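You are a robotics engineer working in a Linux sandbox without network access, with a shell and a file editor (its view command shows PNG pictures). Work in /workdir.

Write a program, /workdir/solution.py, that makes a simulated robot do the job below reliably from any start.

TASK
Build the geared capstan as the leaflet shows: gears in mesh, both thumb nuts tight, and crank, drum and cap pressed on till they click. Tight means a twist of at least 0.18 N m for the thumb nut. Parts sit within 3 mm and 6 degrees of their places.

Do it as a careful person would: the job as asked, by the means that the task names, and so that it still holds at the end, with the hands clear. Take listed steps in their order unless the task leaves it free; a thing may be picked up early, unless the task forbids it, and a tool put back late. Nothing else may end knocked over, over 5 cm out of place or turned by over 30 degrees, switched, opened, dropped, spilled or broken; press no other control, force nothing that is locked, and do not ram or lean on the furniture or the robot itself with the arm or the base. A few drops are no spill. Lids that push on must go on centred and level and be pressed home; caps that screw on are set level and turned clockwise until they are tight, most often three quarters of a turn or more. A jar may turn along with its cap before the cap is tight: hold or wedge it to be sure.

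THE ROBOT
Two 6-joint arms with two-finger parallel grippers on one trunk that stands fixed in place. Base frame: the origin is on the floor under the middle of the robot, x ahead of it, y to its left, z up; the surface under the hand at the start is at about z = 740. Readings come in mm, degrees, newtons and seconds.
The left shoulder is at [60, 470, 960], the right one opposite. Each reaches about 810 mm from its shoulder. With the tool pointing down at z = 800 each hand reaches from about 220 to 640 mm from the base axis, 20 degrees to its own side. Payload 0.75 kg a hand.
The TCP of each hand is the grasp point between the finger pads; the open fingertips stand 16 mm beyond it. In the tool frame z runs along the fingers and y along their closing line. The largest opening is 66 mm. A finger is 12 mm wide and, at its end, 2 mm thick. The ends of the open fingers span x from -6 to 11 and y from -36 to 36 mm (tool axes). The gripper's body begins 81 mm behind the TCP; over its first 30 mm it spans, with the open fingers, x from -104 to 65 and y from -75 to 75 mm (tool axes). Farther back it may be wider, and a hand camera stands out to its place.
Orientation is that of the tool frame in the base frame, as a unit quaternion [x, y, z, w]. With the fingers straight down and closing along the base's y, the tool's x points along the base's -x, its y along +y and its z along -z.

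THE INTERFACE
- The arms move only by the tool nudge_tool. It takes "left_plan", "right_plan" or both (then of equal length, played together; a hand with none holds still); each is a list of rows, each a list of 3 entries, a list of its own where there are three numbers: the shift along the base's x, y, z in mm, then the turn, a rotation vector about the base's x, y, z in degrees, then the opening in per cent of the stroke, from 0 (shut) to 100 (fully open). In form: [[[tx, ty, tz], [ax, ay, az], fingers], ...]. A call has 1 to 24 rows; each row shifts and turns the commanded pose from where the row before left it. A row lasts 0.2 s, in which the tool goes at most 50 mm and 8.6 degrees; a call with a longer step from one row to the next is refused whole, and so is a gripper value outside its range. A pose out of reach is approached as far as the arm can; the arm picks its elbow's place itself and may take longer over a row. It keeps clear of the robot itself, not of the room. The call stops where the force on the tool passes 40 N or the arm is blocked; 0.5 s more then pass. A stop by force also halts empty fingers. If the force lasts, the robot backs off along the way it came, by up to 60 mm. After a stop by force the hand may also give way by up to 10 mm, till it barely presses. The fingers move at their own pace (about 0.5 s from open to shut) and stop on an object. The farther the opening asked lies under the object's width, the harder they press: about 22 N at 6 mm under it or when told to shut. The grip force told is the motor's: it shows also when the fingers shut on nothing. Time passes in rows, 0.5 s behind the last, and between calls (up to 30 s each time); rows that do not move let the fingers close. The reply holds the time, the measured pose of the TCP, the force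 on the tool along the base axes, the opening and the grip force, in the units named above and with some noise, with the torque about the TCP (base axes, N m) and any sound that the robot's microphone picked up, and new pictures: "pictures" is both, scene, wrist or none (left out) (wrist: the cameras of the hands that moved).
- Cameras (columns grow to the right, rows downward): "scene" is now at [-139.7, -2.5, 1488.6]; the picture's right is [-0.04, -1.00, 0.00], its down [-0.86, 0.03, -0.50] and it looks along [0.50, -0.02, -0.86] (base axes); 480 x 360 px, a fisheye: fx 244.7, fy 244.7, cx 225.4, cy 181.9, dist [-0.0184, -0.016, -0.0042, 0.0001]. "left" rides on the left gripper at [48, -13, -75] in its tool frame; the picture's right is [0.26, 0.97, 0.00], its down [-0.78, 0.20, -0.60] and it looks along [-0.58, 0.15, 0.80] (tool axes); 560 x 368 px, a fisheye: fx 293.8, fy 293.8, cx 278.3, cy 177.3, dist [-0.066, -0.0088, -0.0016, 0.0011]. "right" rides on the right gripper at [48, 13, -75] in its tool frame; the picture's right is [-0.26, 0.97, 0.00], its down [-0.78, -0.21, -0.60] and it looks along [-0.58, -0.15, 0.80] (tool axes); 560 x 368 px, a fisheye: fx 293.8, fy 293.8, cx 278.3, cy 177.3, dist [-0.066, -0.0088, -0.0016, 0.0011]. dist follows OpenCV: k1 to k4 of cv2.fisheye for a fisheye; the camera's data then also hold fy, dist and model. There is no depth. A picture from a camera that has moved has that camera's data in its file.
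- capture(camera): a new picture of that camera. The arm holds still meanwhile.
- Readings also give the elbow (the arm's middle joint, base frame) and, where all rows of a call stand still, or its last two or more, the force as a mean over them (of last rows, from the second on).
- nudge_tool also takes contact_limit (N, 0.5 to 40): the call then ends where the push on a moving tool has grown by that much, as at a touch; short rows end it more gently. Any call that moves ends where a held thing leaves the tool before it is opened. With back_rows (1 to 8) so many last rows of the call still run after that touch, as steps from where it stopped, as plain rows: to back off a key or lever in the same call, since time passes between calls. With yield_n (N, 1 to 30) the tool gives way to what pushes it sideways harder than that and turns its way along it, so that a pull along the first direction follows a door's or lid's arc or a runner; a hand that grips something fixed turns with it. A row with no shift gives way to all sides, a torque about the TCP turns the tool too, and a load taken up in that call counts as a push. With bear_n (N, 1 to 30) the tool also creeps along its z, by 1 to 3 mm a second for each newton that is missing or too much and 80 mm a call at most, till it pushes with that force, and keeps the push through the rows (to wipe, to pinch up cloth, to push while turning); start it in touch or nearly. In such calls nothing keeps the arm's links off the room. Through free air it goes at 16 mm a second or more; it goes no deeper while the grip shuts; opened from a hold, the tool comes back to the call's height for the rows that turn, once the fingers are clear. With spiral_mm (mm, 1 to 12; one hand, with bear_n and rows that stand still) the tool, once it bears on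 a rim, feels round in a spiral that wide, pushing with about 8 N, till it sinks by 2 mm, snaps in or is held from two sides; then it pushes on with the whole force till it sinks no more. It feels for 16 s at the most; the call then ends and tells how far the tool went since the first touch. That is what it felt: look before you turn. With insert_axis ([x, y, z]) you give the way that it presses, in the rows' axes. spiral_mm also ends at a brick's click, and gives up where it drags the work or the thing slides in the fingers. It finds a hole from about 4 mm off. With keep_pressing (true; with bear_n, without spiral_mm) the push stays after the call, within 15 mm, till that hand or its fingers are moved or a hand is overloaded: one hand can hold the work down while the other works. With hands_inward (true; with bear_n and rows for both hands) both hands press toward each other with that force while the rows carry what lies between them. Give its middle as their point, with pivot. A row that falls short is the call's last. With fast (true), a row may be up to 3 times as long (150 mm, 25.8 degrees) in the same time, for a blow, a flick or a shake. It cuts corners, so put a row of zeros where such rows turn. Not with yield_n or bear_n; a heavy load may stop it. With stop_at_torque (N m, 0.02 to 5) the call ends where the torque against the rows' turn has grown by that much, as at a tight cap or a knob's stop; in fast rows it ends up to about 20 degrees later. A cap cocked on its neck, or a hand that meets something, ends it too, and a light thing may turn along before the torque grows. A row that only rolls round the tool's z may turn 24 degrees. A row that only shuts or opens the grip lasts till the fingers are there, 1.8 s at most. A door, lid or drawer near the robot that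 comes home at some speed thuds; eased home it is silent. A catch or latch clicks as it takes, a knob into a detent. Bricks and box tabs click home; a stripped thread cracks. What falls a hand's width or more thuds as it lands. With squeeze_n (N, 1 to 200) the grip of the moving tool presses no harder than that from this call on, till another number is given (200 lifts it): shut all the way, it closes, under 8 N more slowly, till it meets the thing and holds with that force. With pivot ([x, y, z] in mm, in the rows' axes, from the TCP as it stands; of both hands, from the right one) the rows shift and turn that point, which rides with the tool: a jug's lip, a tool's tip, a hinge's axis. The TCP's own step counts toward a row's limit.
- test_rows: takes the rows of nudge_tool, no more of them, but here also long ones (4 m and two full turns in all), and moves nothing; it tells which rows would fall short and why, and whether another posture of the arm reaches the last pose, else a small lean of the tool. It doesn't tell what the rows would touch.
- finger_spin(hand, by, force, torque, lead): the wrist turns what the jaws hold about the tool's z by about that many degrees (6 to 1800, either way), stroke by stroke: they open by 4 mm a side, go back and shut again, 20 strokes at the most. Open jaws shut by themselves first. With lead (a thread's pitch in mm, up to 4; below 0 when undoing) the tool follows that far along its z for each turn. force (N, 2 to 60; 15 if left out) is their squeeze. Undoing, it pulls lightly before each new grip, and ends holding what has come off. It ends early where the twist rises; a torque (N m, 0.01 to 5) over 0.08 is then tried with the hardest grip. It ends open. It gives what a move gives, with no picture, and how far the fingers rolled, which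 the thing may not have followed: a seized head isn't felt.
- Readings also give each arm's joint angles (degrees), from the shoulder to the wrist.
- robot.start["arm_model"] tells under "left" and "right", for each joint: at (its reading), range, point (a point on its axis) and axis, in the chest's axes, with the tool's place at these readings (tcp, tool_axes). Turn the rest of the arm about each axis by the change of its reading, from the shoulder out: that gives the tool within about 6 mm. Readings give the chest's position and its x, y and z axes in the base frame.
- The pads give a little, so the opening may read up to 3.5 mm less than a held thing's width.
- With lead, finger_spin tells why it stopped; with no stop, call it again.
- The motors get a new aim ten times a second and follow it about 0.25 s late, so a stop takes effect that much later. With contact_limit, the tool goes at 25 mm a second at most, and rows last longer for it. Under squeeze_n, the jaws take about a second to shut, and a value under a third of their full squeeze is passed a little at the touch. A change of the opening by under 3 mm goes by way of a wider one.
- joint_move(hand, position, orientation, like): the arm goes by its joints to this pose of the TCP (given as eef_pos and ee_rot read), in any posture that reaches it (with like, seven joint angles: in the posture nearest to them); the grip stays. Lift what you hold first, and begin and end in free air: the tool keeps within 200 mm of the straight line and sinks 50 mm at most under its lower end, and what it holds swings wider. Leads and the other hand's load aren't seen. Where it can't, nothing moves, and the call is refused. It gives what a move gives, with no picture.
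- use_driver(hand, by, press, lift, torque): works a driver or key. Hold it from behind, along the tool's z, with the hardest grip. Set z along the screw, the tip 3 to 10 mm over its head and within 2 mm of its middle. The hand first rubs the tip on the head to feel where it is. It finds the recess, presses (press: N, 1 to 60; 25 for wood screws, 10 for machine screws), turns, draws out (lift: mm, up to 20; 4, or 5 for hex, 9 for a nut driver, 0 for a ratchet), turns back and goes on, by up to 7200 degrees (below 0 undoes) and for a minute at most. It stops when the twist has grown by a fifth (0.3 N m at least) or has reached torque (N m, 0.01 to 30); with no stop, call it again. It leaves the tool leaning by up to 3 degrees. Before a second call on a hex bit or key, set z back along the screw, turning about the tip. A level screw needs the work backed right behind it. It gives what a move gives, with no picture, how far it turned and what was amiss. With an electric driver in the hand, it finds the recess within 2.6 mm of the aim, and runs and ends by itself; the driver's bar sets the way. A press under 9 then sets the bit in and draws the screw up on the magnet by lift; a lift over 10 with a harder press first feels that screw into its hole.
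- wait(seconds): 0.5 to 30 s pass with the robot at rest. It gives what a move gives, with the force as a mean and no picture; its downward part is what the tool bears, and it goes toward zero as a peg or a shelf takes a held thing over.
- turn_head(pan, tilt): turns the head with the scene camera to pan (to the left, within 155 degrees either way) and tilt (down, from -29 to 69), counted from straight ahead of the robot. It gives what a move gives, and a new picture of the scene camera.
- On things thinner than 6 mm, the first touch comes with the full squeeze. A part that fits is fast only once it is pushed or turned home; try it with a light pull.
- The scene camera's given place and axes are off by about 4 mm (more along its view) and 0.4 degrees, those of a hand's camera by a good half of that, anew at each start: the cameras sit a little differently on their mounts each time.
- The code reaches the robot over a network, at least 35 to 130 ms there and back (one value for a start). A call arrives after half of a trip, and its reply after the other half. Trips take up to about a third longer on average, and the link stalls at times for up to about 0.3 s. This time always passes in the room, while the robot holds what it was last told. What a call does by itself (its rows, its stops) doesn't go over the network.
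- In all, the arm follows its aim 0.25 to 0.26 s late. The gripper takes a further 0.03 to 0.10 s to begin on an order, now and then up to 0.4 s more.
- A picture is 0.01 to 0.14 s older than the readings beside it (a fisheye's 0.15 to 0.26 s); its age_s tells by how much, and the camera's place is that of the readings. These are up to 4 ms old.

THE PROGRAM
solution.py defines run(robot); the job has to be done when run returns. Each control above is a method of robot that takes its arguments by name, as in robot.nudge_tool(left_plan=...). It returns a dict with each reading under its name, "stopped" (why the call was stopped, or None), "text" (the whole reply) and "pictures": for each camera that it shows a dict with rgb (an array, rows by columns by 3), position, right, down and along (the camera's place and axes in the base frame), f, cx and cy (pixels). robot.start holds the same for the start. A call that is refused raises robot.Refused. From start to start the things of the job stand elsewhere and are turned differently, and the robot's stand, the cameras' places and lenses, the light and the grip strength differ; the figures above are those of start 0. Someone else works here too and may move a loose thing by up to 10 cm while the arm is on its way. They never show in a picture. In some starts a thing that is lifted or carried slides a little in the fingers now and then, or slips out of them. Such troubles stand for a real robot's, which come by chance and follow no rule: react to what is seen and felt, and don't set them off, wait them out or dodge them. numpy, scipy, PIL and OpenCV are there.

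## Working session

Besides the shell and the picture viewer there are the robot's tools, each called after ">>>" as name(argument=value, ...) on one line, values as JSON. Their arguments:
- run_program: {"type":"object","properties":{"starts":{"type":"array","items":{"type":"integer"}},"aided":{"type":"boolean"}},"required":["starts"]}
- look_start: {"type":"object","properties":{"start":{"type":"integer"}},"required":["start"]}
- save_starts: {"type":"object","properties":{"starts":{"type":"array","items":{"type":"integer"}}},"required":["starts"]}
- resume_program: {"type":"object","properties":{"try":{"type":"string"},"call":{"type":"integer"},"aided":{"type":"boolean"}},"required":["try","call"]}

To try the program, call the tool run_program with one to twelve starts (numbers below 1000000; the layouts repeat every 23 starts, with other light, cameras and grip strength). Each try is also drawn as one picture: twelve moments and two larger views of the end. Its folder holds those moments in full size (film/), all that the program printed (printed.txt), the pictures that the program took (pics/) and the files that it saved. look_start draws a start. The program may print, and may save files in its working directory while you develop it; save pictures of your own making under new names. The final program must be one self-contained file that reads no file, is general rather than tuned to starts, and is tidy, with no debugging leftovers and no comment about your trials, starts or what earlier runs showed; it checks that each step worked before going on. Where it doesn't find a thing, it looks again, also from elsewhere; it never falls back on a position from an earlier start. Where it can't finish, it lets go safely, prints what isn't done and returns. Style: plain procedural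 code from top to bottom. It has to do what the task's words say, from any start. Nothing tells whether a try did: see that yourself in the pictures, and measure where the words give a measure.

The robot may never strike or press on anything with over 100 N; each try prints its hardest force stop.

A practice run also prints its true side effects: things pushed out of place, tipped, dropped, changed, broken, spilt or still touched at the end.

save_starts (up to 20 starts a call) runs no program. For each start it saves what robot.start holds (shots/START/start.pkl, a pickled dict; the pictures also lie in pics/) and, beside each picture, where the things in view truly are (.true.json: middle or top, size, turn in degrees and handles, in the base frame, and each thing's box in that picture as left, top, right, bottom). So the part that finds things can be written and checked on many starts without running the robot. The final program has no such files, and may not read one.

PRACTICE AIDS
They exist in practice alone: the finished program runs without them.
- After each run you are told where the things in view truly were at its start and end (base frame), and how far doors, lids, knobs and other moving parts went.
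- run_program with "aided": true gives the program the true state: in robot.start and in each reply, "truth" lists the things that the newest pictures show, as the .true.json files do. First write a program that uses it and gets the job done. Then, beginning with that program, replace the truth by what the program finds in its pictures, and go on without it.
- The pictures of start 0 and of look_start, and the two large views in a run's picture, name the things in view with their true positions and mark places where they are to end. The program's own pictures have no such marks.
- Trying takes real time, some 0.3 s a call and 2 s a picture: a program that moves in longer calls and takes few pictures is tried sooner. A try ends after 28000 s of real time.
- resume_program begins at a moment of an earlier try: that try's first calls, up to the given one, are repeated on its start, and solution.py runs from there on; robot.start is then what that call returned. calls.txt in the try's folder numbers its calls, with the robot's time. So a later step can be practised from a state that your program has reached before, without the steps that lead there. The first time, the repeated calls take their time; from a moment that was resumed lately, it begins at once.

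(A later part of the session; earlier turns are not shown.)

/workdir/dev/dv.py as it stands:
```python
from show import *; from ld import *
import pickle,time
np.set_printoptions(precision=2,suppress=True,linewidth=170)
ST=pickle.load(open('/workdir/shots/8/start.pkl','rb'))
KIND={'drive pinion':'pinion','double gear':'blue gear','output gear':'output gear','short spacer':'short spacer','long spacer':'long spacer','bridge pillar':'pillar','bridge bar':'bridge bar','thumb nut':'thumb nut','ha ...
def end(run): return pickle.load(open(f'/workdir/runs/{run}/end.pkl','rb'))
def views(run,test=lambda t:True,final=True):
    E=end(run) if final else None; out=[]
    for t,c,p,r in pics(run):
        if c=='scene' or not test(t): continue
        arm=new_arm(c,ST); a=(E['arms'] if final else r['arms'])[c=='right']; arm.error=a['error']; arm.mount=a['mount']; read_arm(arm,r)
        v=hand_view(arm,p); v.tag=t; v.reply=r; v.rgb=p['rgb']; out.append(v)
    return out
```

View /tmp/m.png

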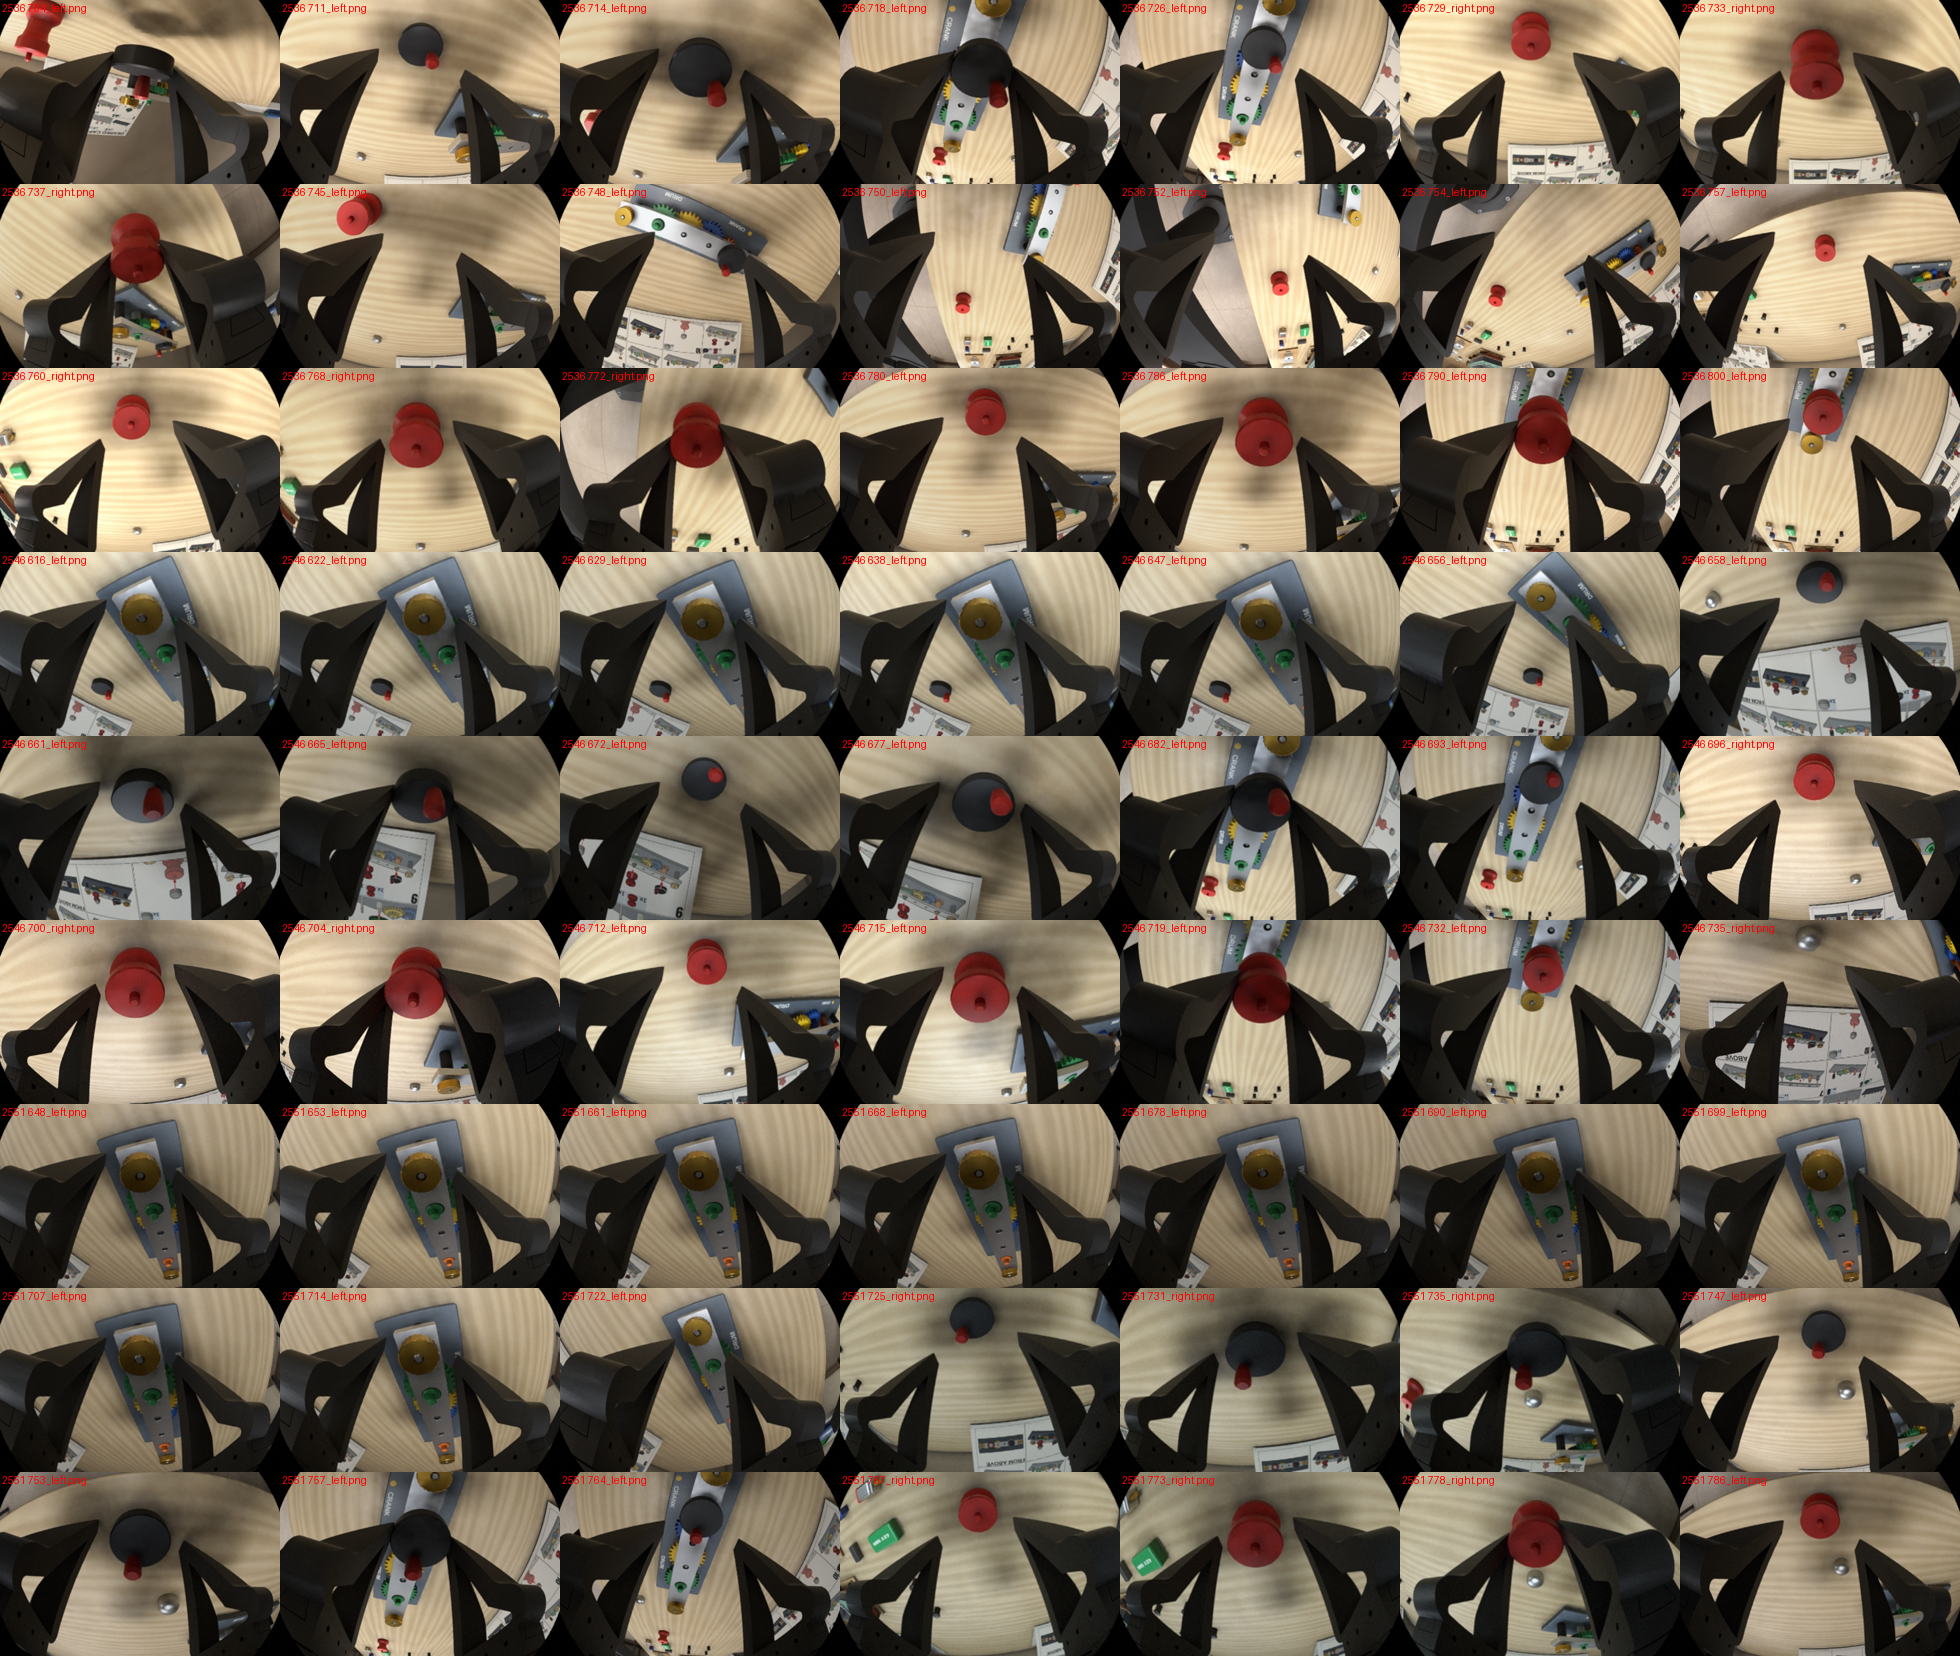

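>>> run_program(starts=[2531,2533,2535,2537,2539,2540,2545,2547,2548,2550,2552])

```text
start 2531: the program ran to its end; ended at 1339 s after 780 calls; force stops 0; side effects: none; picture: runs/060_start2531/film.png
truly, at the start (base frame, mm): drive pinion middle [469.0, 331.0, 766.0], turned -40.0 degrees; double gear middle [674.0, 385.0, 750.0], turned 44.0 degrees; double gear middle [635.0, -294.0, 750.0], turned -172.0 degrees; output gear middle [525.0, -264.0, 755.0], turned -122.0 degrees; short spacer middle [294.0, 251.0, 745.0], turned -142.0 degrees; long spacer middle [352.0, 81.0, 751.0], turned -167.0 degrees; bridge pillar middle [319.0, 359.0, 757.0], turned -46.0 degrees; bridge pillar middle [585.0, 211.0, 757.0], turned -158.0 degrees; bridge bar middle [288.0, 84.0, 744.0], turned -95.0 degrees; thumb nut middle [253.0, -188.0, 747.0], turned -63.0 degrees; thumb nut middle [537.0, -133.0, 747.0], turned -94.0 degrees; hand crank middle [464.0, -115.0, 754.0], turned -147.0 degrees; capstan drum middle [593.0, 74.0, 763.0], turned 38.0 degrees; drum cap middle [553.0, -57.0, 748.0], turned -59.0 degrees; capstan bedplate middle [445.0, 100.0, 775.0], turned -90.0 degrees; launch battery middle [345.0, -370.0, 750.0], turned -86.0 degrees
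truly, at the end (base frame, mm): double gear middle [426.0, 136.0, 762.0], turned -64.0 degrees; double gear middle [419.0, 100.0, 773.0], turned -2.0 degrees; output gear middle [412.0, 65.0, 789.0], turned 61.0 degrees; bridge pillar middle [403.0, 20.0, 769.0], turned 91.0 degrees; bridge bar middle [422.0, 119.0, 790.0], turned -101.0 degrees; thumb nut middle [441.0, 216.0, 802.0], turned 5.0 degrees; thumb nut middle [404.0, 20.0, 802.0], turned 178.0 degrees; hand crank middle [433.0, 171.0, 812.0], turned 162.0 degrees; capstan drum middle [412.0, 65.0, 820.0], turned 18.0 degrees; drum cap middle [412.0, 65.0, 844.0], turned -110.0 degrees; steering servo middle [265.0, -450.0, 753.0], turned -82.0 degrees; trim weight middle [345.0, -465.0, 748.0], turned -95.0 degrees; launch motor middle [270.0, -361.0, 750.0], turned -96.0 degrees; launch battery middle [345.0, -370.0, 750.0], turned -86.0 degrees; deck bollard middle [440.0, -450.0, 750.0], turned -90.0 degrees; deck bollard middle [440.0, -370.0, 750.0], turned -90.0 degrees
Setback: the pinion is not where it was.
The capstan is built.

start 2533: the program ran to its end; ended at 1291 s after 757 calls; force stops 0; side effects: none; picture: runs/060_start2533/film.png
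truly, at the start (base frame, mm): drive pinion middle [492.0, 438.0, 766.0], turned -52.0 degrees; double gear middle [561.0, 342.0, 750.0], turned -131.0 degrees; double gear middle [550.0, 38.0, 750.0], turned 50.0 degrees; output gear middle [515.0, -73.0, 755.0], turned 159.0 degrees; short spacer middle [537.0, 186.0, 745.0], turned -104.0 degrees; long spacer middle [441.0, 410.0, 751.0], turned -56.0 degrees; bridge pillar middle [408.0, 350.0, 757.0], turned -139.0 degrees; bridge pillar middle [306.0, 317.0, 757.0], turned -72.0 degrees; bridge bar middle [326.0, 91.0, 744.0], turned 98.0 degrees; thumb nut middle [320.0, -110.0, 747.0], turned -163.0 degrees; thumb nut middle [255.0, 146.0, 747.0], turned 4.0 degrees; hand crank middle [567.0, -214.0, 754.0], turned -72.0 degrees; capstan drum middle [363.0, -284.0, 763.0], turned 4.0 degrees; drum cap middle [423.0, -83.0, 748.0], turned 76.0 degrees; capstan bedplate middle [445.0, 100.0, 775.0], turned -90.0 degrees
truly, at the end (base frame, mm): drive pinion middle [433.0, 174.0, 778.0], turned 158.0 degrees; double gear middle [427.0, 139.0, 762.0], turned 134.0 degrees; double gear middle [421.0, 104.0, 773.0], turned -24.0 degrees; output gear middle [415.0, 68.0, 789.0], turned 179.0 degrees; bridge pillar middle [407.0, 23.0, 769.0], turned 103.0 degrees; bridge bar middle [424.0, 122.0, 790.0], turned 80.0 degrees; thumb nut middle [408.0, 23.0, 802.0], turned 103.0 degrees; thumb nut middle [441.0, 220.0, 802.0], turned -143.0 degrees; hand crank middle [433.0, 174.0, 812.0], turned -112.0 degrees; capstan drum middle [415.0, 68.0, 820.0], turned -17.0 degrees; drum cap middle [415.0, 68.0, 844.0], turned 26.0 degrees; steering servo middle [265.0, -450.0, 753.0], turned -82.0 degrees; launch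 motor middle [270.0, -361.0, 750.0], turned -96.0 degrees; trim weight middle [345.0, -465.0, 748.0], turned -95.0 degrees; launch battery middle [345.0, -370.0, 750.0], turned -86.0 degrees; deck bollard middle [440.0, -450.0, 750.0], turned -90.0 degrees
Setback: the thumb nut has slipped out of the fingers.
The capstan is built.

start 2535: the program ran to its end; ended at 1315 s after 721 calls; force stops 0; side effects: none; picture: runs/060_start2535/film.png
truly, at the start (base frame, mm): drive pinion middle [378.0, 428.0, 766.0], turned 17.0 degrees; double gear middle [594.0, 300.0, 750.0], turned 15.0 degrees; double gear middle [410.0, -125.0, 750.0], turned -131.0 degrees; output gear middle [624.0, 92.0, 755.0], turned 50.0 degrees; short spacer middle [321.0, 440.0, 745.0], turned 115.0 degrees; long spacer middle [380.0, 507.0, 751.0], turned -27.0 degrees; bridge pillar middle [280.0, 303.0, 757.0], turned 18.0 degrees; bridge pillar middle [395.0, 385.0, 757.0], turned -118.0 degrees; bridge bar middle [367.0, 188.0, 744.0], turned -91.0 degrees; thumb nut middle [494.0, -5.0, 747.0], turned -80.0 degrees; thumb nut middle [533.0, -267.0, 747.0], turned 124.0 degrees; hand crank middle [588.0, -40.0, 754.0], turned -140.0 degrees; capstan drum middle [619.0, -209.0, 763.0], turned 22.0 degrees; drum cap middle [365.0, -5.0, 748.0], turned -95.0 degrees; capstan bedplate middle [495.0, 150.0, 775.0], turned -90.0 degrees; launch motor middle [320.0, -311.0, 750.0], turned -96.0 degrees
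truly, at the end (base frame, mm): drive pinion middle [480.0, 215.0, 778.0], turned -141.0 degrees; double gear middle [474.0, 180.0, 762.0], turned -113.0 degrees; double gear middle [467.0, 144.0, 773.0], turned 161.0 degrees; output gear middle [460.0, 109.0, 789.0], turned 24.0 degrees; long spacer middle [460.0, 109.0, 763.0], turned -177.0 degrees; bridge pillar middle [451.0, 64.0, 769.0], turned 111.0 degrees; bridge bar middle [470.0, 163.0, 790.0], turned -101.0 degrees; thumb nut middle [489.0, 260.0, 802.0], turned 163.0 degrees; thumb nut middle [452.0, 64.0, 802.0], turned 75.0 degrees; hand crank middle [480.0, 215.0, 812.0], turned 112.0 degrees; capstan drum middle [460.0, 109.0, 820.0], turned -18.0 degrees; drum cap middle [460.0, 109.0, 844.0], turned -173.0 degrees; steering servo middle [315.0, -400.0, 753.0], turned -82.0 degrees; trim weight middle [395.0, -415.0, 748.0], turned -95.0 degrees; launch motor middle [320.0, -311.0, 750.0], turned -96.0 degrees; main deck middle [345.0, -585.0, 758.0], turned -88.0 degrees
Setback: the thumb nut is not where it was.
The capstan is built.

start 2537: the program ran to its end; ended at 1174 s after 669 calls; force stops 0; side effects: none; picture: runs/060_start2537/film.png
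truly, at the start (base frame, mm): drive pinion middle [578.0, 256.0, 766.0], turned 82.0 degrees; double gear middle [442.0, 393.0, 750.0], turned 114.0 degrees; double gear middle [299.0, -168.0, 750.0], turned -117.0 degrees; output gear middle [506.0, 19.0, 755.0], turned 65.0 degrees; short spacer middle [388.0, 472.0, 745.0], turned -85.0 degrees; long spacer middle [523.0, 352.0, 751.0], turned -134.0 degrees; bridge pillar middle [365.0, 313.0, 757.0], turned 116.0 degrees; bridge pillar middle [310.0, 435.0, 757.0], turned 106.0 degrees; bridge bar middle [287.0, 146.0, 744.0], turned -62.0 degrees; thumb nut middle [368.0, 358.0, 747.0], turned -124.0 degrees; thumb nut middle [557.0, 130.0, 747.0], turned 163.0 degrees; hand crank middle [533.0, 182.0, 754.0], turned -180.0 degrees; capstan drum middle [565.0, -59.0, 763.0], turned -119.0 degrees; drum cap middle [246.0, -89.0, 748.0], turned -160.0 degrees; capstan bedplate middle [445.0, 200.0, 775.0], turned -90.0 degrees; launch motor middle [270.0, -261.0, 750.0], turned -96.0 degrees
truly, at the end (base frame, mm): double gear middle [441.0, 219.0, 762.0], turned 6.0 degrees; double gear middle [439.0, 184.0, 773.0], turned -158.0 degrees; output gear middle [438.0, 148.0, 789.0], turned -30.0 degrees; long spacer middle [438.0, 148.0, 763.0], turned 114.0 degrees; bridge pillar middle [436.0, 102.0, 769.0], turned -26.0 degrees; bridge bar middle [440.0, 202.0, 790.0], turned -92.0 degrees; thumb nut middle [444.0, 301.0, 802.0], turned 95.0 degrees; thumb nut middle [436.0, 102.0, 802.0], turned 78.0 degrees; hand crank middle [442.0, 256.0, 812.0], turned 78.0 degrees; capstan drum middle [438.0, 148.0, 820.0], turned -170.0 degrees; drum cap middle [438.0, 148.0, 844.0], turned -60.0 degrees;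 main deck middle [295.0, -535.0, 758.0], turned -88.0 degrees; steering servo middle [265.0, -350.0, 753.0], turned -82.0 degrees; trim weight middle [345.0, -365.0, 748.0], turned -95.0 degrees; launch motor middle [270.0, -261.0, 750.0], turned -96.0 degrees; launch battery middle [345.0, -270.0, 750.0], turned -86.0 degrees
The capstan is built.

start 2539: the program ran to its end; ended at 1468 s after 775 calls; force stops 0; side effects: none; picture: runs/060_start2539/film.png
truly, at the start (base frame, mm): drive pinion middle [599.0, 80.0, 766.0], turned -143.0 degrees; double gear middle [384.0, 366.0, 750.0], turned -48.0 degrees; double gear middle [309.0, -92.0, 750.0], turned 174.0 degrees; output gear middle [544.0, -83.0, 755.0], turned -48.0 degrees; short spacer middle [339.0, 94.0, 745.0], turned -101.0 degrees; long spacer middle [274.0, 324.0, 751.0], turned 159.0 degrees; bridge pillar middle [647.0, 307.0, 757.0], turned -96.0 degrees; bridge pillar middle [265.0, 369.0, 757.0], turned -38.0 degrees; bridge bar middle [271.0, 171.0, 744.0], turned -91.0 degrees; thumb nut middle [355.0, -164.0, 747.0], turned -158.0 degrees; thumb nut middle [244.0, -82.0, 747.0], turned -165.0 degrees; hand crank middle [416.0, -103.0, 754.0], turned -101.0 degrees; capstan drum middle [536.0, -160.0, 763.0], turned 116.0 degrees; drum cap middle [418.0, -331.0, 748.0], turned 167.0 degrees; capstan bedplate middle [445.0, 100.0, 775.0], turned -90.0 degrees; launch motor middle [270.0, -361.0, 750.0], turned -96.0 degrees
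truly, at the end (base frame, mm): drive pinion middle [432.0, 169.0, 778.0], turned -171.0 degrees; double gear middle [426.0, 134.0, 762.0], turned -169.0 degrees; double gear middle [420.0, 98.0, 773.0], turned 113.0 degrees; output gear middle [414.0, 63.0, 789.0], turned -24.0 degrees; bridge pillar middle [406.0, 18.0, 769.0], turned 170.0 degrees; bridge bar middle [423.0, 117.0, 790.0], turned -100.0 degrees; thumb nut middle [406.0, 17.0, 802.0], turned 117.0 degrees; thumb nut middle [439.0, 215.0, 802.0], turned -110.0 degrees; hand crank middle [432.0, 169.0, 812.0], turned -158.0 degrees; capstan drum middle [414.0, 63.0, 820.0], turned 66.0 degrees; drum cap middle [414.0, 63.0, 844.0], turned 152.0 degrees; steering servo middle [265.0, -450.0, 753.0], turned -82.0 degrees; launch motor middle [270.0, -361.0, 750.0], turned -96.0 degrees; trim weight middle [345.0, -465.0, 748.0], turned -95.0 degrees; launch battery middle [345.0, -370.0, 750.0], turned -86.0 degrees; deck bollard middle [440.0, -450.0, 750.0], turned -90.0 degrees
Setback: the output gear is not where it was.
Setback: the thumb nut has slipped out of the fingers.
The capstan is built.

start 2540: the program ran to its end; ended at 1323 s after 788 calls; force stops 0; side effects: none; picture: runs/060_start2540/film.png
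truly, at the start (base frame, mm): drive pinion middle [243.0, 319.0, 766.0], turned -24.0 degrees; double gear middle [576.0, 261.0, 750.0], turned 3.0 degrees; double gear middle [535.0, 62.0, 750.0], turned -165.0 degrees; output gear middle [377.0, -240.0, 755.0], turned -73.0 degrees; short spacer middle [463.0, 317.0, 745.0], turned 92.0 degrees; long spacer middle [463.0, 391.0, 751.0], turned 15.0 degrees; bridge pillar middle [279.0, 256.0, 757.0], turned -140.0 degrees; bridge pillar middle [435.0, 263.0, 757.0], turned -43.0 degrees; bridge bar middle [289.0, 100.0, 744.0], turned 115.0 degrees; thumb nut middle [255.0, -214.0, 747.0], turned 95.0 degrees; thumb nut middle [514.0, -236.0, 747.0], turned -66.0 degrees; hand crank middle [518.0, -136.0, 754.0], turned -14.0 degrees; capstan drum middle [537.0, -67.0, 763.0], turned 164.0 degrees; drum cap middle [418.0, -150.0, 748.0], turned 23.0 degrees; capstan bedplate middle [445.0, 100.0, 775.0], turned -90.0 degrees; launch battery middle [345.0, -370.0, 750.0], turned -86.0 degrees
truly, at the end (base frame, mm): drive pinion middle [431.0, 168.0, 778.0], turned -115.0 degrees; double gear middle [424.0, 132.0, 762.0], turned -141.0 degrees; double gear middle [418.0, 97.0, 773.0], turned 102.0 degrees; output gear middle [411.0, 62.0, 789.0], turned -174.0 degrees; bridge pillar middle [402.0, 17.0, 769.0], turned 148.0 degrees; bridge bar middle [421.0, 115.0, 790.0], turned 79.0 degrees; thumb nut middle [439.0, 213.0, 802.0], turned 157.0 degrees; thumb nut middle [402.0, 16.0, 802.0], turned -149.0 degrees; hand crank middle [431.0, 168.0, 812.0], turned -96.0 degrees; capstan drum middle [411.0, 62.0, 820.0], turned 97.0 degrees; drum cap middle [411.0, 62.0, 844.0], turned -43.0 degrees; steering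 servo middle [265.0, -450.0, 753.0], turned -82.0 degrees; launch motor middle [271.0, -360.0, 750.0], turned -96.0 degrees; trim weight middle [345.0, -465.0, 748.0], turned -95.0 degrees; launch battery middle [345.0, -370.0, 750.0], turned -86.0 degrees; deck bollard middle [440.0, -450.0, 750.0], turned -90.0 degrees
The capstan is built.

start 2545: the program ran to its end; ended at 1249 s after 706 calls; force stops 0; side effects: none; picture: runs/060_start2545/film.png
truly, at the start (base frame, mm): drive pinion middle [315.0, 461.0, 766.0], turned -87.0 degrees; double gear middle [546.0, 259.0, 750.0], turned 171.0 degrees; double gear middle [263.0, -55.0, 750.0], turned -26.0 degrees; output gear middle [547.0, 129.0, 755.0], turned -167.0 degrees; short spacer middle [362.0, 59.0, 745.0], turned 15.0 degrees; long spacer middle [480.0, 280.0, 751.0], turned 135.0 degrees; bridge pillar middle [440.0, 327.0, 757.0], turned 57.0 degrees; bridge pillar middle [505.0, 353.0, 757.0], turned 33.0 degrees; bridge bar middle [297.0, 190.0, 744.0], turned -90.0 degrees; thumb nut middle [657.0, -217.0, 747.0], turned 94.0 degrees; thumb nut middle [529.0, 40.0, 747.0], turned -165.0 degrees; hand crank middle [519.0, -146.0, 754.0], turned 95.0 degrees; capstan drum middle [447.0, -230.0, 763.0], turned -106.0 degrees; drum cap middle [366.0, -247.0, 748.0], turned 170.0 degrees; capstan bedplate middle [445.0, 100.0, 775.0], turned -90.0 degrees; launch battery middle [345.0, -370.0, 750.0], turned -86.0 degrees
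truly, at the end (base frame, mm): drive pinion middle [434.0, 174.0, 778.0], turned 126.0 degrees; double gear middle [427.0, 139.0, 762.0], turned 57.0 degrees; double gear middle [419.0, 104.0, 773.0], turned -120.0 degrees; output gear middle [412.0, 68.0, 789.0], turned 101.0 degrees; bridge pillar middle [403.0, 24.0, 769.0], turned -90.0 degrees; bridge bar middle [423.0, 122.0, 790.0], turned -102.0 degrees; thumb nut middle [403.0, 23.0, 802.0], turned 23.0 degrees; thumb nut middle [443.0, 219.0, 802.0], turned 64.0 degrees; hand crank middle [434.0, 174.0, 812.0], turned 42.0 degrees; capstan drum middle [412.0, 68.0, 820.0], turned -139.0 degrees; drum cap middle [412.0, 68.0, 844.0], turned 128.0 degrees; steering servo middle [265.0, -450.0, 753.0], turned -82.0 degrees; launch motor middle [270.0, -361.0, 750.0], turned -96.0 degrees; trim weight middle [345.0, -465.0, 748.0], turned -95.0 degrees; launch battery middle [345.0, -370.0, 750.0], turned -86.0 degrees; deck bollard middle [440.0, -450.0, 750.0], turned -90.0 degrees
The capstan is built.

start 2547: the program ran to its end; ended at 1682 s after 535 calls; force stops 0; side effects: none; picture: runs/060_start2547/film.png
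truly, at the start (base frame, mm): drive pinion middle [518.0, -84.0, 766.0], turned -165.0 degrees; double gear middle [574.0, 338.0, 750.0], turned -24.0 degrees; double gear middle [353.0, -84.0, 750.0], turned -138.0 degrees; output gear middle [568.0, -229.0, 755.0], turned 105.0 degrees; short spacer middle [426.0, 434.0, 745.0], turned 62.0 degrees; long spacer middle [454.0, 306.0, 751.0], turned -139.0 degrees; bridge pillar middle [264.0, 246.0, 757.0], turned 118.0 degrees; bridge bar middle [316.0, 106.0, 744.0], turned -119.0 degrees; thumb nut middle [284.0, -129.0, 747.0], turned -161.0 degrees; thumb nut middle [451.0, -157.0, 747.0], turned 142.0 degrees; hand crank middle [466.0, -262.0, 754.0], turned -142.0 degrees; capstan drum middle [529.0, -158.0, 763.0], turned -175.0 degrees; drum cap middle [396.0, -301.0, 748.0], turned -167.0 degrees; capstan bedplate middle [445.0, 100.0, 775.0], turned -90.0 degrees; launch battery middle [345.0, -370.0, 750.0], turned -86.0 degrees; launch motor middle [270.0, -361.0, 750.0], turned -96.0 degrees
truly, at the end (base frame, mm): drive pinion middle [518.0, -84.0, 766.0], turned -165.0 degrees; double gear middle [574.0, 338.0, 750.0], turned -24.0 degrees; double gear middle [353.0, -84.0, 750.0], turned -138.0 degrees; output gear middle [568.0, -229.0, 755.0], turned 105.0 degrees; short spacer middle [426.0, 434.0, 745.0], turned 62.0 degrees; long spacer middle [454.0, 306.0, 751.0], turned -139.0 degrees; bridge pillar middle [501.0, 455.0, 757.0], turned 130.0 degrees; bridge pillar middle [264.0, 246.0, 757.0], turned 118.0 degrees; bridge bar middle [316.0, 106.0, 744.0], turned -119.0 degrees; thumb nut middle [284.0, -129.0, 747.0], turned -161.0 degrees; thumb nut middle [451.0, -157.0, 747.0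], turned 142.0 degrees; hand crank middle [466.0, -262.0, 754.0], turned -142.0 degrees; capstan drum middle [529.0, -158.0, 763.0], turned -175.0 degrees; drum cap middle [396.0, -301.0, 748.0], turned -167.0 degrees; steering servo middle [265.0, -450.0, 753.0], turned -82.0 degrees; launch motor middle [270.0, -361.0, 750.0], turned -96.0 degrees
Setback: the short spacer is not to be found.
Setback: the short spacer is not to be found.
Setback: the short spacer is not to be found.
Setback: the short spacer is not to be found.
Setback: the short spacer is not to be found.
Setback: the short spacer is not to be found.
Setback: the short spacer is not to be found.
Setback: the short spacer is not to be found.
Setback: the short spacer is not to be found.
Setback: the short spacer is not to be found.
Giving up: the short spacer is not to be found. Not fitted: short spacer, long spacer, pinion, blue gear, yellow gear, output gear, pillar, pillar, bridge bar, thumb nut, thumb nut, crank, drum, cap.

start 2548: the program ran to its end; ended at 1359 s after 774 calls; force stops 0; side effects: none; picture: runs/060_start2548/film.png
truly, at the start (base frame, mm): drive pinion middle [460.0, 467.0, 766.0], turned -101.0 degrees; double gear middle [594.0, 51.0, 750.0], turned -129.0 degrees; double gear middle [442.0, -119.0, 750.0], turned 108.0 degrees; output gear middle [608.0, 168.0, 755.0], turned 1.0 degrees; short spacer middle [502.0, 0.0, 745.0], turned -117.0 degrees; long spacer middle [291.0, 148.0, 751.0], turned -100.0 degrees; bridge pillar middle [286.0, 417.0, 757.0], turned 76.0 degrees; bridge pillar middle [489.0, 356.0, 757.0], turned 104.0 degrees; bridge bar middle [352.0, 123.0, 744.0], turned -88.0 degrees; thumb nut middle [467.0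, -185.0, 747.0], turned -70.0 degrees; thumb nut middle [440.0, -41.0, 747.0], turned 98.0 degrees; hand crank middle [529.0, -156.0, 754.0], turned 89.0 degrees; capstan drum middle [545.0, -262.0, 763.0], turned -160.0 degrees; drum cap middle [323.0, -48.0, 748.0], turned 169.0 degrees; capstan bedplate middle [495.0, 150.0, 775.0], turned -90.0 degrees; launch motor middle [321.0, -310.0, 750.0], turned -96.0 degrees
truly, at the end (base frame, mm): drive pinion middle [482.0, 214.0, 778.0], turned 128.0 degrees; double gear middle [475.0, 178.0, 762.0], turned -141.0 degrees; double gear middle [469.0, 143.0, 773.0], turned 58.0 degrees; output gear middle [463.0, 107.0, 789.0], turned -105.0 degrees; long spacer middle [463.0, 107.0, 763.0], turned 170.0 degrees; bridge pillar middle [455.0, 62.0, 769.0], turned -26.0 degrees; bridge bar middle [472.0, 161.0, 790.0], turned -100.0 degrees; thumb nut middle [455.0, 62.0, 802.0], turned -152.0 degrees; thumb nut middle [490.0, 259.0, 802.0], turned -3.0 degrees; hand crank middle [482.0, 214.0, 812.0], turned 44.0 degrees; capstan drum middle [463.0, 107.0, 820.0], turned 36.0 degrees; drum cap middle [463.0, 107.0, 844.0], turned 111.0 degrees; steering servo middle [315.0, -400.0, 753.0], turned -82.0 degrees; trim weight middle [395.0, -415.0, 748.0], turned -95.0 degrees; launch motor middle [321.0, -310.0, 750.0], turned -96.0 degrees; main deck middle [345.0, -585.0, 758.0], turned -88.0 degrees
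The capstan is built.

start 2550: the program ran to its end; ended at 1268 s after 724 calls; force stops 0; side effects: none; picture: runs/060_start2550/film.png
truly, at the start (base frame, mm): drive pinion middle [482.0, 391.0, 766.0], turned 161.0 degrees; double gear middle [531.0, 296.0, 750.0], turned -19.0 degrees; double gear middle [480.0, -297.0, 750.0], turned -40.0 degrees; output gear middle [537.0, -88.0, 755.0], turned -107.0 degrees; short spacer middle [324.0, -91.0, 745.0], turned -65.0 degrees; long spacer middle [318.0, 278.0, 751.0], turned 53.0 degrees; bridge pillar middle [561.0, 361.0, 757.0], turned 127.0 degrees; bridge pillar middle [515.0, 228.0, 757.0], turned 81.0 degrees; bridge bar middle [287.0, 128.0, 744.0], turned 106.0 degrees; thumb nut middle [328.0, -29.0, 747.0], turned -158.0 degrees; hand crank middle [397.0, -232.0, 754.0], turned 172.0 degrees; capstan drum middle [397.0, -168.0, 763.0], turned -59.0 degrees; drum cap middle [432.0, -97.0, 748.0], turned -24.0 degrees; capstan bedplate middle [445.0, 100.0, 775.0], turned -90.0 degrees; launch motor middle [270.0, -361.0, 750.0], turned -96.0 degrees; launch battery middle [345.0, -370.0, 750.0], turned -86.0 degrees
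truly, at the end (base frame, mm): double gear middle [421.0, 138.0, 762.0], turned -153.0 degrees; double gear middle [413.0, 103.0, 773.0], turned -21.0 degrees; output gear middle [404.0, 68.0, 789.0], turned -54.0 degrees; bridge pillar middle [394.0, 23.0, 769.0], turned -32.0 degrees; bridge bar middle [416.0, 121.0, 790.0], turned 77.0 degrees; thumb nut middle [394.0, 23.0, 802.0], turned 52.0 degrees; thumb nut middle [440.0, 218.0, 802.0], turned -28.0 degrees; hand crank middle [429.0, 173.0, 812.0], turned 155.0 degrees; capstan drum middle [404.0, 68.0, 820.0], turned -127.0 degrees; drum cap middle [404.0, 68.0, 844.0], turned -100.0 degrees; steering servo middle [265.0, -450.0, 753.0], turned -82.0 degrees; launch motor middle [270.0, -361.0, 750.0], turned -96.0 degrees; trim weight middle [345.0, -465.0, 748.0], turned -95.0 degrees; launch battery middle [345.0, -370.0, 750.0], turned -86.0 degrees; deck bollard middle [440.0, -450.0, 750.0], turned -90.0 degrees; deck bollard middle [440.0, -370.0, 750.0], turned -90.0 degrees
Setback: the yellow gear is not where it was.
The capstan is built.

start 2552: the program ran to its end; ended at 1183 s after 692 calls; force stops 0; side effects: none; picture: runs/060_start2552/film.png
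truly, at the start (base frame, mm): drive pinion middle [569.0, 186.0, 766.0], turned 146.0 degrees; double gear middle [369.0, 382.0, 750.0], turned 63.0 degrees; double gear middle [566.0, 49.0, 750.0], turned 160.0 degrees; output gear middle [337.0, 1.0, 755.0], turned 175.0 degrees; long spacer middle [470.0, 350.0, 751.0], turned -120.0 degrees; bridge pillar middle [538.0, 316.0, 757.0], turned -56.0 degrees; bridge pillar middle [520.0, 169.0, 757.0], turned -65.0 degrees; bridge bar middle [308.0, 212.0, 744.0], turned -86.0 degrees; thumb nut middle [544.0, -96.0, 747.0], turned -71.0 degrees; thumb nut middle [298.0, -155.0, 747.0], turned -133.0 degrees; hand crank middle [445.0, -74.0, 754.0], turned 17.0 degrees; capstan drum middle [417.0, -145.0, 763.0], turned -9.0 degrees; drum cap middle [352.0, -230.0, 748.0], turned 106.0 degrees; capstan bedplate middle [445.0, 150.0, 775.0], turned -90.0 degrees; launch battery middle [345.0, -320.0, 750.0], turned -86.0 degrees; launch motor middle [270.0, -311.0, 750.0], turned -96.0 degrees
truly, at the end (base frame, mm): double gear middle [436.0, 171.0, 762.0], turned -50.0 degrees; double gear middle [434.0, 135.0, 773.0], turned 123.0 degrees; output gear middle [432.0, 99.0, 789.0], turned 99.0 degrees; long spacer middle [431.0, 99.0, 763.0], turned 124.0 degrees; bridge pillar middle [428.0, 53.0, 769.0], turned -169.0 degrees; bridge bar middle [435.0, 153.0, 790.0], turned -94.0 degrees; thumb nut middle [428.0, 53.0, 802.0], turned 171.0 degrees; thumb nut middle [442.0, 253.0, 802.0], turned 154.0 degrees; hand crank middle [438.0, 207.0, 812.0], turned -60.0 degrees; capstan drum middle [432.0, 99.0, 820.0], turned -69.0 degrees; drum cap middle [432.0, 99.0, 844.0], turned 11.0 degrees; steering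 servo middle [265.0, -400.0, 753.0], turned -82.0 degrees; trim weight middle [345.0, -415.0, 748.0], turned -95.0 degrees; launch motor middle [270.0, -311.0, 750.0], turned -96.0 degrees; main deck middle [295.0, -585.0, 758.0], turned -88.0 degrees; launch battery middle [345.0, -320.0, 750.0], turned -86.0 degrees
The capstan is built.
```

```bash
cd /workdir; ls runs/060_start2547/pics | head -40 | tr '\n' ' '; ls runs/060_start2547/pics | wc -l; head -40 runs/060_start2547/calls.txt | tr '\n' ';'; cat src/65_survey.py; sed -n 1,140p src/90_main.py
```

```text
000_left.json 000_left.png 000_right.json 000_right.png 000_scene.json 000_scene.png 004_scene.json 004_scene.png 006_left.json 006_left.png 009_left.json 009_left.png 012_left.json 012_left.png 014_left.json 014_left.png 017_left.json 017_left.png 020_left.json 020_left.png 022_left.json 022_left.png 026_right.json 026_right.png 029_right.json 029_right.png 032_right.json 032_right.png 034_right.json 034_right.png 037_right.json 037_right.png 040_right.json 040_right.png 042_right.json 042_right.png 047_right.json 047_right.png 049_right.json 049_right.png 500
1 2.4 s nudge_tool;2 5.0 s nudge_tool;3 6.3 s turn_head;4 10.7 s nudge_tool;5 11.7 s nudge_tool;6 14.8 s nudge_tool;7 15.7 s nudge_tool;8 18.9 s nudge_tool;9 19.8 s nudge_tool;10 23.2 s nudge_tool;11 24.0 s nudge_tool;12 26.5 s nudge_tool;13 27.3 s nudge_tool;14 30.2 s nudge_tool;15 31.0 s nudge_tool;16 33.9 s nudge_tool;17 34.8 s nudge_tool;18 39.6 s nudge_tool;19 44.1 s nudge_tool;20 44.9 s nudge_tool;21 48.1 s nudge_tool;22 48.9 s nudge_tool;23 52.2 s nudge_tool;24 53.1 s nudge_tool;25 56.4 s nudge_tool;26 57.2 s nudge_tool;27 60.0 s nudge_tool;28 60.9 s nudge_tool;29 63.8 s nudge_tool;30 64.6 s nudge_tool;31 68.0 s nudge_tool;32 68.8 s nudge_tool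;33 74.2 s nudge_tool;34 82.5 s nudge_tool;35 83.3 s nudge_tool;36 85.4 s nudge_tool;37 86.2 s nudge_tool;38 90.4 s nudge_tool;39 91.2 s nudge_tool;40 95.0 s nudge_tool;

# ---------------------------------------------------------------- finding the parts

WORK_RADIUS = 490  # farther from the plate than this, a likeness to a part is not readily believed
CLUTTER_LEVELS = 4, 12, 20, 30, 42, 56, 75, 100, 140, 200, 270


def shows(view, spots):
    """Which spots the view has in plain sight, from near and from above."""
    rays = spots - view.frame[:3, 3]
    return (length(rays) < np.minimum(440, -1.75 * rays[..., 2])) & ~pick(view.unsure,
                                                                         project(view, spots))


def plan_views(job, spots, views):
    """Few poses from which, with the views at hand, each spot is seen from two places."""
    options, columns = [], obstacles(job)
    targets = spots[np.all(np.round(cells_of(spots)) % 12 == 0, axis=1)]
    for arm in job.arms:
        blank = Record(**{**vars(arm.sample), "unsure": grown(arm.sample.blind, 18)})
        points = hand_points(arm, FULL_OPENING)
        for target, yaw in product(targets, np.array([-60, -15, 30]) * arm.side * DEG):
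            tool = viewpoint(arm, target, yaw, 0, 0, 250)
            if tool is not None and clearance(carry(tool, points), columns) > 25:
                options.append((arm, tool, shows(seen_from(blank, tool @ arm.mount), spots)))
    wanted, plan = 2 - sum(shows(view, spots) for view in views) + np.zeros(len(spots)), []
    while options:
        gains = [np.maximum(wanted, 0) @ seen * (1 if arm is job.builder else 0.75)
                 for arm, _, seen in options]
        if max(gains) < 8:
            break
        arm, tool, seen = options[np.argmax(gains)]
        plan.append((arm, tool))
        wanted -= seen
        options = [option for option in options if length(option[1][:3, 3] - tool[:3, 3]) > 60]
    return plan


def look_around(job, region, views):
    """Adds to the views until they cover a region of the table."""
    spots = GRID[::4, ::4][region[::4, ::4]]
    behind = carry(inverse(job.leaflet.frame), spots)
    spots = spots[(behind[:, 0] < -110) | (np.abs(behind[:, 1]) > 230)]
    spots = spots[np.any(np.abs(carry(inverse(job.plate.frame), spots))[:, :2] > [55, 133], axis=1)]
    plan = plan_views(job, spots, views)
    job.note("views", len(spots), [(arm.name, tool[:3, 3].round()) for arm, tool in plan])
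    for arm in job.arms[::-1]:
        tools = [tool for user, tool in plan if user is arm]
        while tools:
            make_way(job, arm)
            arm.opening = FULL_OPENING
            here = true_tool(arm)[:3, 3]
            travel(job, arm, tools.pop(np.argmin([length(tool[:3, 3] - here) for tool in tools])))
            views.append(inspect(job, arm))


def weight_of(view, spots):
    return 1 / length(spots - view.frame[:3, 3]) ** 4


def map_clutter(job, views, region):
    """Notes as clutter what no known thing explains and the views do not see through."""
    unexplained = [np.where(grown(height_map(view, placed(job)) > 0, 5), HIDDEN, view.colours)
                   for view in views]
    standing = region & grown(job.table, -5)
    for level, top in zip(CLUTTER_LEVELS, CLUTTER_LEVELS[1:]):
        spots, votes = GRID[standing] + level * UP, 0
        for view, colours in zip(views, unexplained):
            seen = pick(colours, project(view, spots))
            votes += weight_of(view, spots) * np.select([seen == HIDDEN, seen == WOOD], [0, -2], 1)
        if level == CLUTTER_LEVELS[0]:
            job.clutter[region] = 0
            standing[standing] = votes > 0
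        else:
            broad = grown(grown(standing, -7), 10)[standing]
            standing[standing] = (votes > 0) | (votes == 0) & (broad | (level < 42))
        job.clutter[standing] = top


def seeds(views, name):
    """The places on the table at which the views show patches of a part's size and colour."""
    points = skin(Record(name=name))
    height = 0.4 * points[:, 2].max()
    area = 2 * points[:, 0].max() * min(np.ptp(points, axis=0)[1:].max(), 40)
    found = []
    for view in views:
        for rows, columns in patches(grown(view.colours == COLOURS[name][0], 1), 30):
            spot = at_height(view, [columns.mean(), rows.mean()], TABLE + height)
            size = len(rows) * (length(spot - view.frame[:3, 3]) / view.focal) ** 2 / area
            if 0.25 < size < 4 and shows(view, spot):
                found.append((weight_of(view, spot), spot))
    places = []
    for _, spot in sorted(found, key=lambda seed: -seed[0]):
        if all(length(spot - place) > 12 for place in places):
            places.append(spot)
    return [on_table(*place[:2]) for place in places]


def bar_seed(views):
    votes, weights = 0, 1e-14
    for view in views:
        seen = pick(view.colours, project(view, GRID + 6 * UP))
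        weight = weight_of(view, GRID) * (seen != HIDDEN)
        votes, weights = votes + weight * np.where(seen == PALE, 1, -1), weights + weight
    return find_oblong(votes / weights, "bridge bar")[1]


def judge(job, views, name, frame):
    """Fits a part to the nearest views of a place; its score is how well they bear it out."""
    guess = Record(name=name, frame=frame, score=0)
    views = sorted((view for view in views if shows(view, frame[:3, 3])),
                   key=lambda view: -weight_of(view, frame[:3, 3]))
    fits = [locate(job, view, guess, 12) for view in views[:4]]
    if fits:
        places = np.array([fit.frame[:3, 3] for fit in fits])
        sides = np.array([view.arm.side for view in views[:4]])
        apart = length(places - places[:, None]) / np.where(sides == sides[:, None], 4.5, 11)
        support = [fit.score for fit in fits] / (1 + apart ** 4)
        guess.frame = fits[support.sum(axis=1).argmax()].frame
        guess.score = support.sum(axis=1).max() / (len(fits) + 0.3)
    return guess


def study_fixtures(job, views):
    """Places the leaflet better, and finds the plate's crank end by its yellow dot."""
    steps, dots = [np.zeros(6)], 0
    for view in views:
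        guess = Record(name="leaflet", frame=search(view, job.leaflet, edge_layers(view, 3), 48, 4,
                                                    np.arange(-4, 5, 2) * DEG)[1])
        fit = fit_thing(view, guess, spread((5, 5, 0.5), (0.1, 0.1, 2)), (6, 3))
        if fit.found > 0.5 and fit.extent > 200:
            steps.append(step_between(job.leaflet.frame, fit.frame))
        ends = carry(job.plate.frame, [[-35, 80.5, PLATE_TOP], [35, -80.5, PLATE_TOP]])
        pixels = project(view, ends)
        if not pick(view.blind, pixels).any():
            dots += np.sign(np.diff(tints(pick(view.image, pixels))[:, 2])[0])
    job.leaflet.frame = nudged(job.leaflet.frame, np.median(steps, axis=0))
    job.crank_end = 1 if dots >= 0 else -1
    job.note("dots", dots)


def identify(job, views, region):
    """Gives a place to each loose part that has none or was thought to be in the region."""
    def within(frame):
        return pick(region, cells_of(frame[:3, 3]))

    wanted = [part for part in job.parts
              if part.seat is None and (part.frame is None or within(part.frame))]
    for part in wanted:
        if part.frame is not None:
            part.last_place, part.frame = part.frame[:3, 3], None
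    guesses = [judge(job, views, name, frame) for name in sorted({part.name for part in wanted})
               for frame in ([bar_seed(views)] if name == "bridge bar" else seeds(views, name))]
    for guess in sorted(guesses, key=lambda guess: -guess.score):
        missing = [part for part in wanted if part.name == guess.name and part.frame is None]
        least = 0.25 if distance_from(job.plate.frame[:3, 3], guess) < WORK_RADIUS else 0.45
        if missing and guess.score > least and all(
                length(other.frame[:2, 3] - guess.frame[:2, 3]) > 14 for other in placed(job)):
            missing[0].frame = guess.frame
            job.note("is", guess.name, guess.score, guess.frame[:2, 3])


def survey(job, middle, radius, views):
    """Looks over the table around a place, and finds the parts and the clutter there.

    Parts that are not in plain sight are then sought right up to what hides them.
    """
    region = job.table & (length(GRID - middle) < radius)
    look_around(job, region, views)
    identify(job, views, region)
    identify(job, [Record(**{**vars(view), "unsure": view.colours == HIDDEN}) for view in views],
             np.zeros_like(region))
    map_clutter(job, views + [job.overview], region)


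def find(job, part):
    """Looks for a part near the place where it was, and then farther and farther off."""
    place, views = job.plate.frame[:3, 3] if part.last_place is None else part.last_place, []
    names = [part.kind] + ["nut on edge"] * (part.kind == "thumb nut")
    for radius, name in product((160, 320, 1000), names):
        part.name = name
        survey(job, place, radius, views)
        if part.frame is not None:
            return
    raise Trouble(f"the {part.kind} is not to be found")


# ---------------------------------------------------------------- the job

def new_job(robot):
    """A thing's name is that of its present shape, and differs from its kind once it has fallen."""
    plate, leaflet, *parts = things = [
        Record(kind=name, name=name, frame=None, seat=None, last_place=None)
        for name in ("bedplate", "leaflet", *(step[0] for step in STEPS))]
    arms = [new_arm(name, robot.start) for name in ("left", "right")]
    return Record(robot=robot, arms=arms, builder=arms[0], plate=plate, leaflet=leaflet,
                  parts=parts, things=things, clutter=np.zeros(GRID.shape[:2]), sounds=[],
                  surveyed=False)


def free_hands(job):
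    """Lifts both hands off whatever they touch, and puts down what they hold."""
    for arm in job.arms:
        if not arm.held and arm.opening < 1:
            set_opening(job, arm, max(arm.width + 13, 45))
        if true_tool(arm)[2, 3] < TABLE + 130:
            move(job, arm, above(arm, true_tool(arm), 60), 8, touching=True)
    for arm in job.arms:
        if arm.held:
            set_down(job, arm)


def persist(job, work, *arguments):
    """Does a piece of work, and begins it anew with free hands where something goes amiss."""
    for attempt in range(10):
        try:
            if attempt:
                free_hands(job)
            return work(job, attempt > 0, *arguments)
        except Trouble as trouble:
            print(f"Setback: {trouble}.")
            job.note("SETBACK", trouble)
            last = trouble
    raise last


def get_ready(job, again):
    """Finds the plate, calibrates the arms on it, finds the parts and draws the plate near."""
    if not job.surveyed:
        for arm in job.arms:
            move(job, arm, rest_pose(arm), 35)
        read_scene(job)
        views = calibrate(job)
        study_fixtures(job, views)
        survey(job, job.plate.frame[:3, 3], WORK_RADIUS,
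               [sort_colours(job, view) for view in views])
        job.surveyed = True
        job.mark()
    elif again:
        find_plate(job)
    draw_plate_near(job)


def next_part(job, kind):
    """The loose part of this kind that is handiest for the builder."""
    loose = [part for part in job.parts if part.kind == kind and part.seat is None]
    return min(loose, key=lambda part: distance_from(job.builder.shoulder, part))


def do_step(job, again, part, step):
    """Fetches a part and mounts it; after a setback, looks first where things have got to."""
    if again:
        find_plate(job)
        place = part.last_place if part.frame is None else part.frame[:3, 3]
        pin = carry(job.plate.frame, [0, step.y, 0])
        if place is not None and length((place - pin)[:2]) < 40:
            if not look_at_pin(job, part, step):
                part.last_place, part.frame = place, None
    if part.seat is None:
        if part.frame is None:
            find(job, part)
        bring(job, part)
    mount(job, part, step)


def fit_part(job, name, y, tip, seat):
    step = Record(name=name, y=job.crank_end * y, tip=tip, seat=seat, turned=0.0, pad=PAD_X)
    job.sounds = []
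    persist(job, do_step, next_part(job, name), step)


def run(robot):
    job, to_do = new_job(robot), list(STEPS)
    try:
        persist(job, get_ready)
        while to_do:
            fit_part(job, *to_do[0])
            to_do.pop(0)
        print("The capstan is built.")
    except Exception as trouble:  # whatever has gone wrong, the hands still have to let go
        print(f"Giving up: {trouble}. Not fitted: {', '.join(step[0] for step in to_do)}.")
    try:
        free_hands(job)
        for arm in job.arms:
            park(job, arm)
    except Trouble as trouble:
        print(f"The hands could not be drawn back: {trouble}.")
```

```bash
cd /workdir; cat dev/rp.py | head -60; python3 - <<'E'
from PIL import Image, ImageDraw
import glob,os
fs=[f for f in sorted(glob.glob('runs/060_start2547/pics/*.png'))][:20]
W=Image.new('RGB',(480*4,320*5))
for j,f in enumerate(fs):
    im=Image.open(f).convert('RGB').resize((480,320))
    ImageDraw.Draw(im).text((2,2),os.path.basename(f),fill=(255,0,0))
    W.paste(im,(480*(j%4),320*(j//4)))
W.save('/tmp/m.png')
E
```

```text
from dv import *
import re, glob, os
def notes(run):
    N = {}
    for line in open(f'/workdir/runs/{run}/notes.txt'):
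        m = re.match(r'\[(\d+)\] (.*)', line)
        if m: N.setdefault(int(m[1]), []).append(m[2])
    return N
class FakeRobot: start = ST
def jobs(run, test):
    """(job, view, notes, reply) as they stood when each hand picture came in"""
    N = notes(run); E = load(run)
    for t, r in E:
        for c, p in (r.get('pictures') or {}).items():
            if c == 'scene' or not test(t, ' ; '.join(N.get(r['n'], []))) or not r.get('things'): continue
            job = new_job(FakeRobot); job.note = lambda *a: None; job.table = np.ones(GRID.shape[:2], bool)
            for th, (name, frame, seat) in zip(job.things, r["things"]): th.name, th.frame, th.seat = name, frame, seat
            for arm, a in zip(job.arms, r['arms']):
                arm.error, arm.mount = a['error'], a['mount']; read_arm(arm, r)
                if a['held']:
                    arm.held = min((th for th in job.parts if th.name == a['held'] and th.frame is not None), key=lambda th: length(th.frame[:3, 3] - true_tool(arm)[:3, 3]))
                    arm.grip = inverse(true_tool(arm)) @ arm.held.frame
            v = hand_view(job.arms[c == 'right'], p); v.n = r['n']; v.tag = t
            yield job, v, N.get(r['n'], []), r
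def runs(*pats): return [os.path.basename(d) for p in pats for d in sorted(glob.glob('/workdir/runs/' + p))]
```

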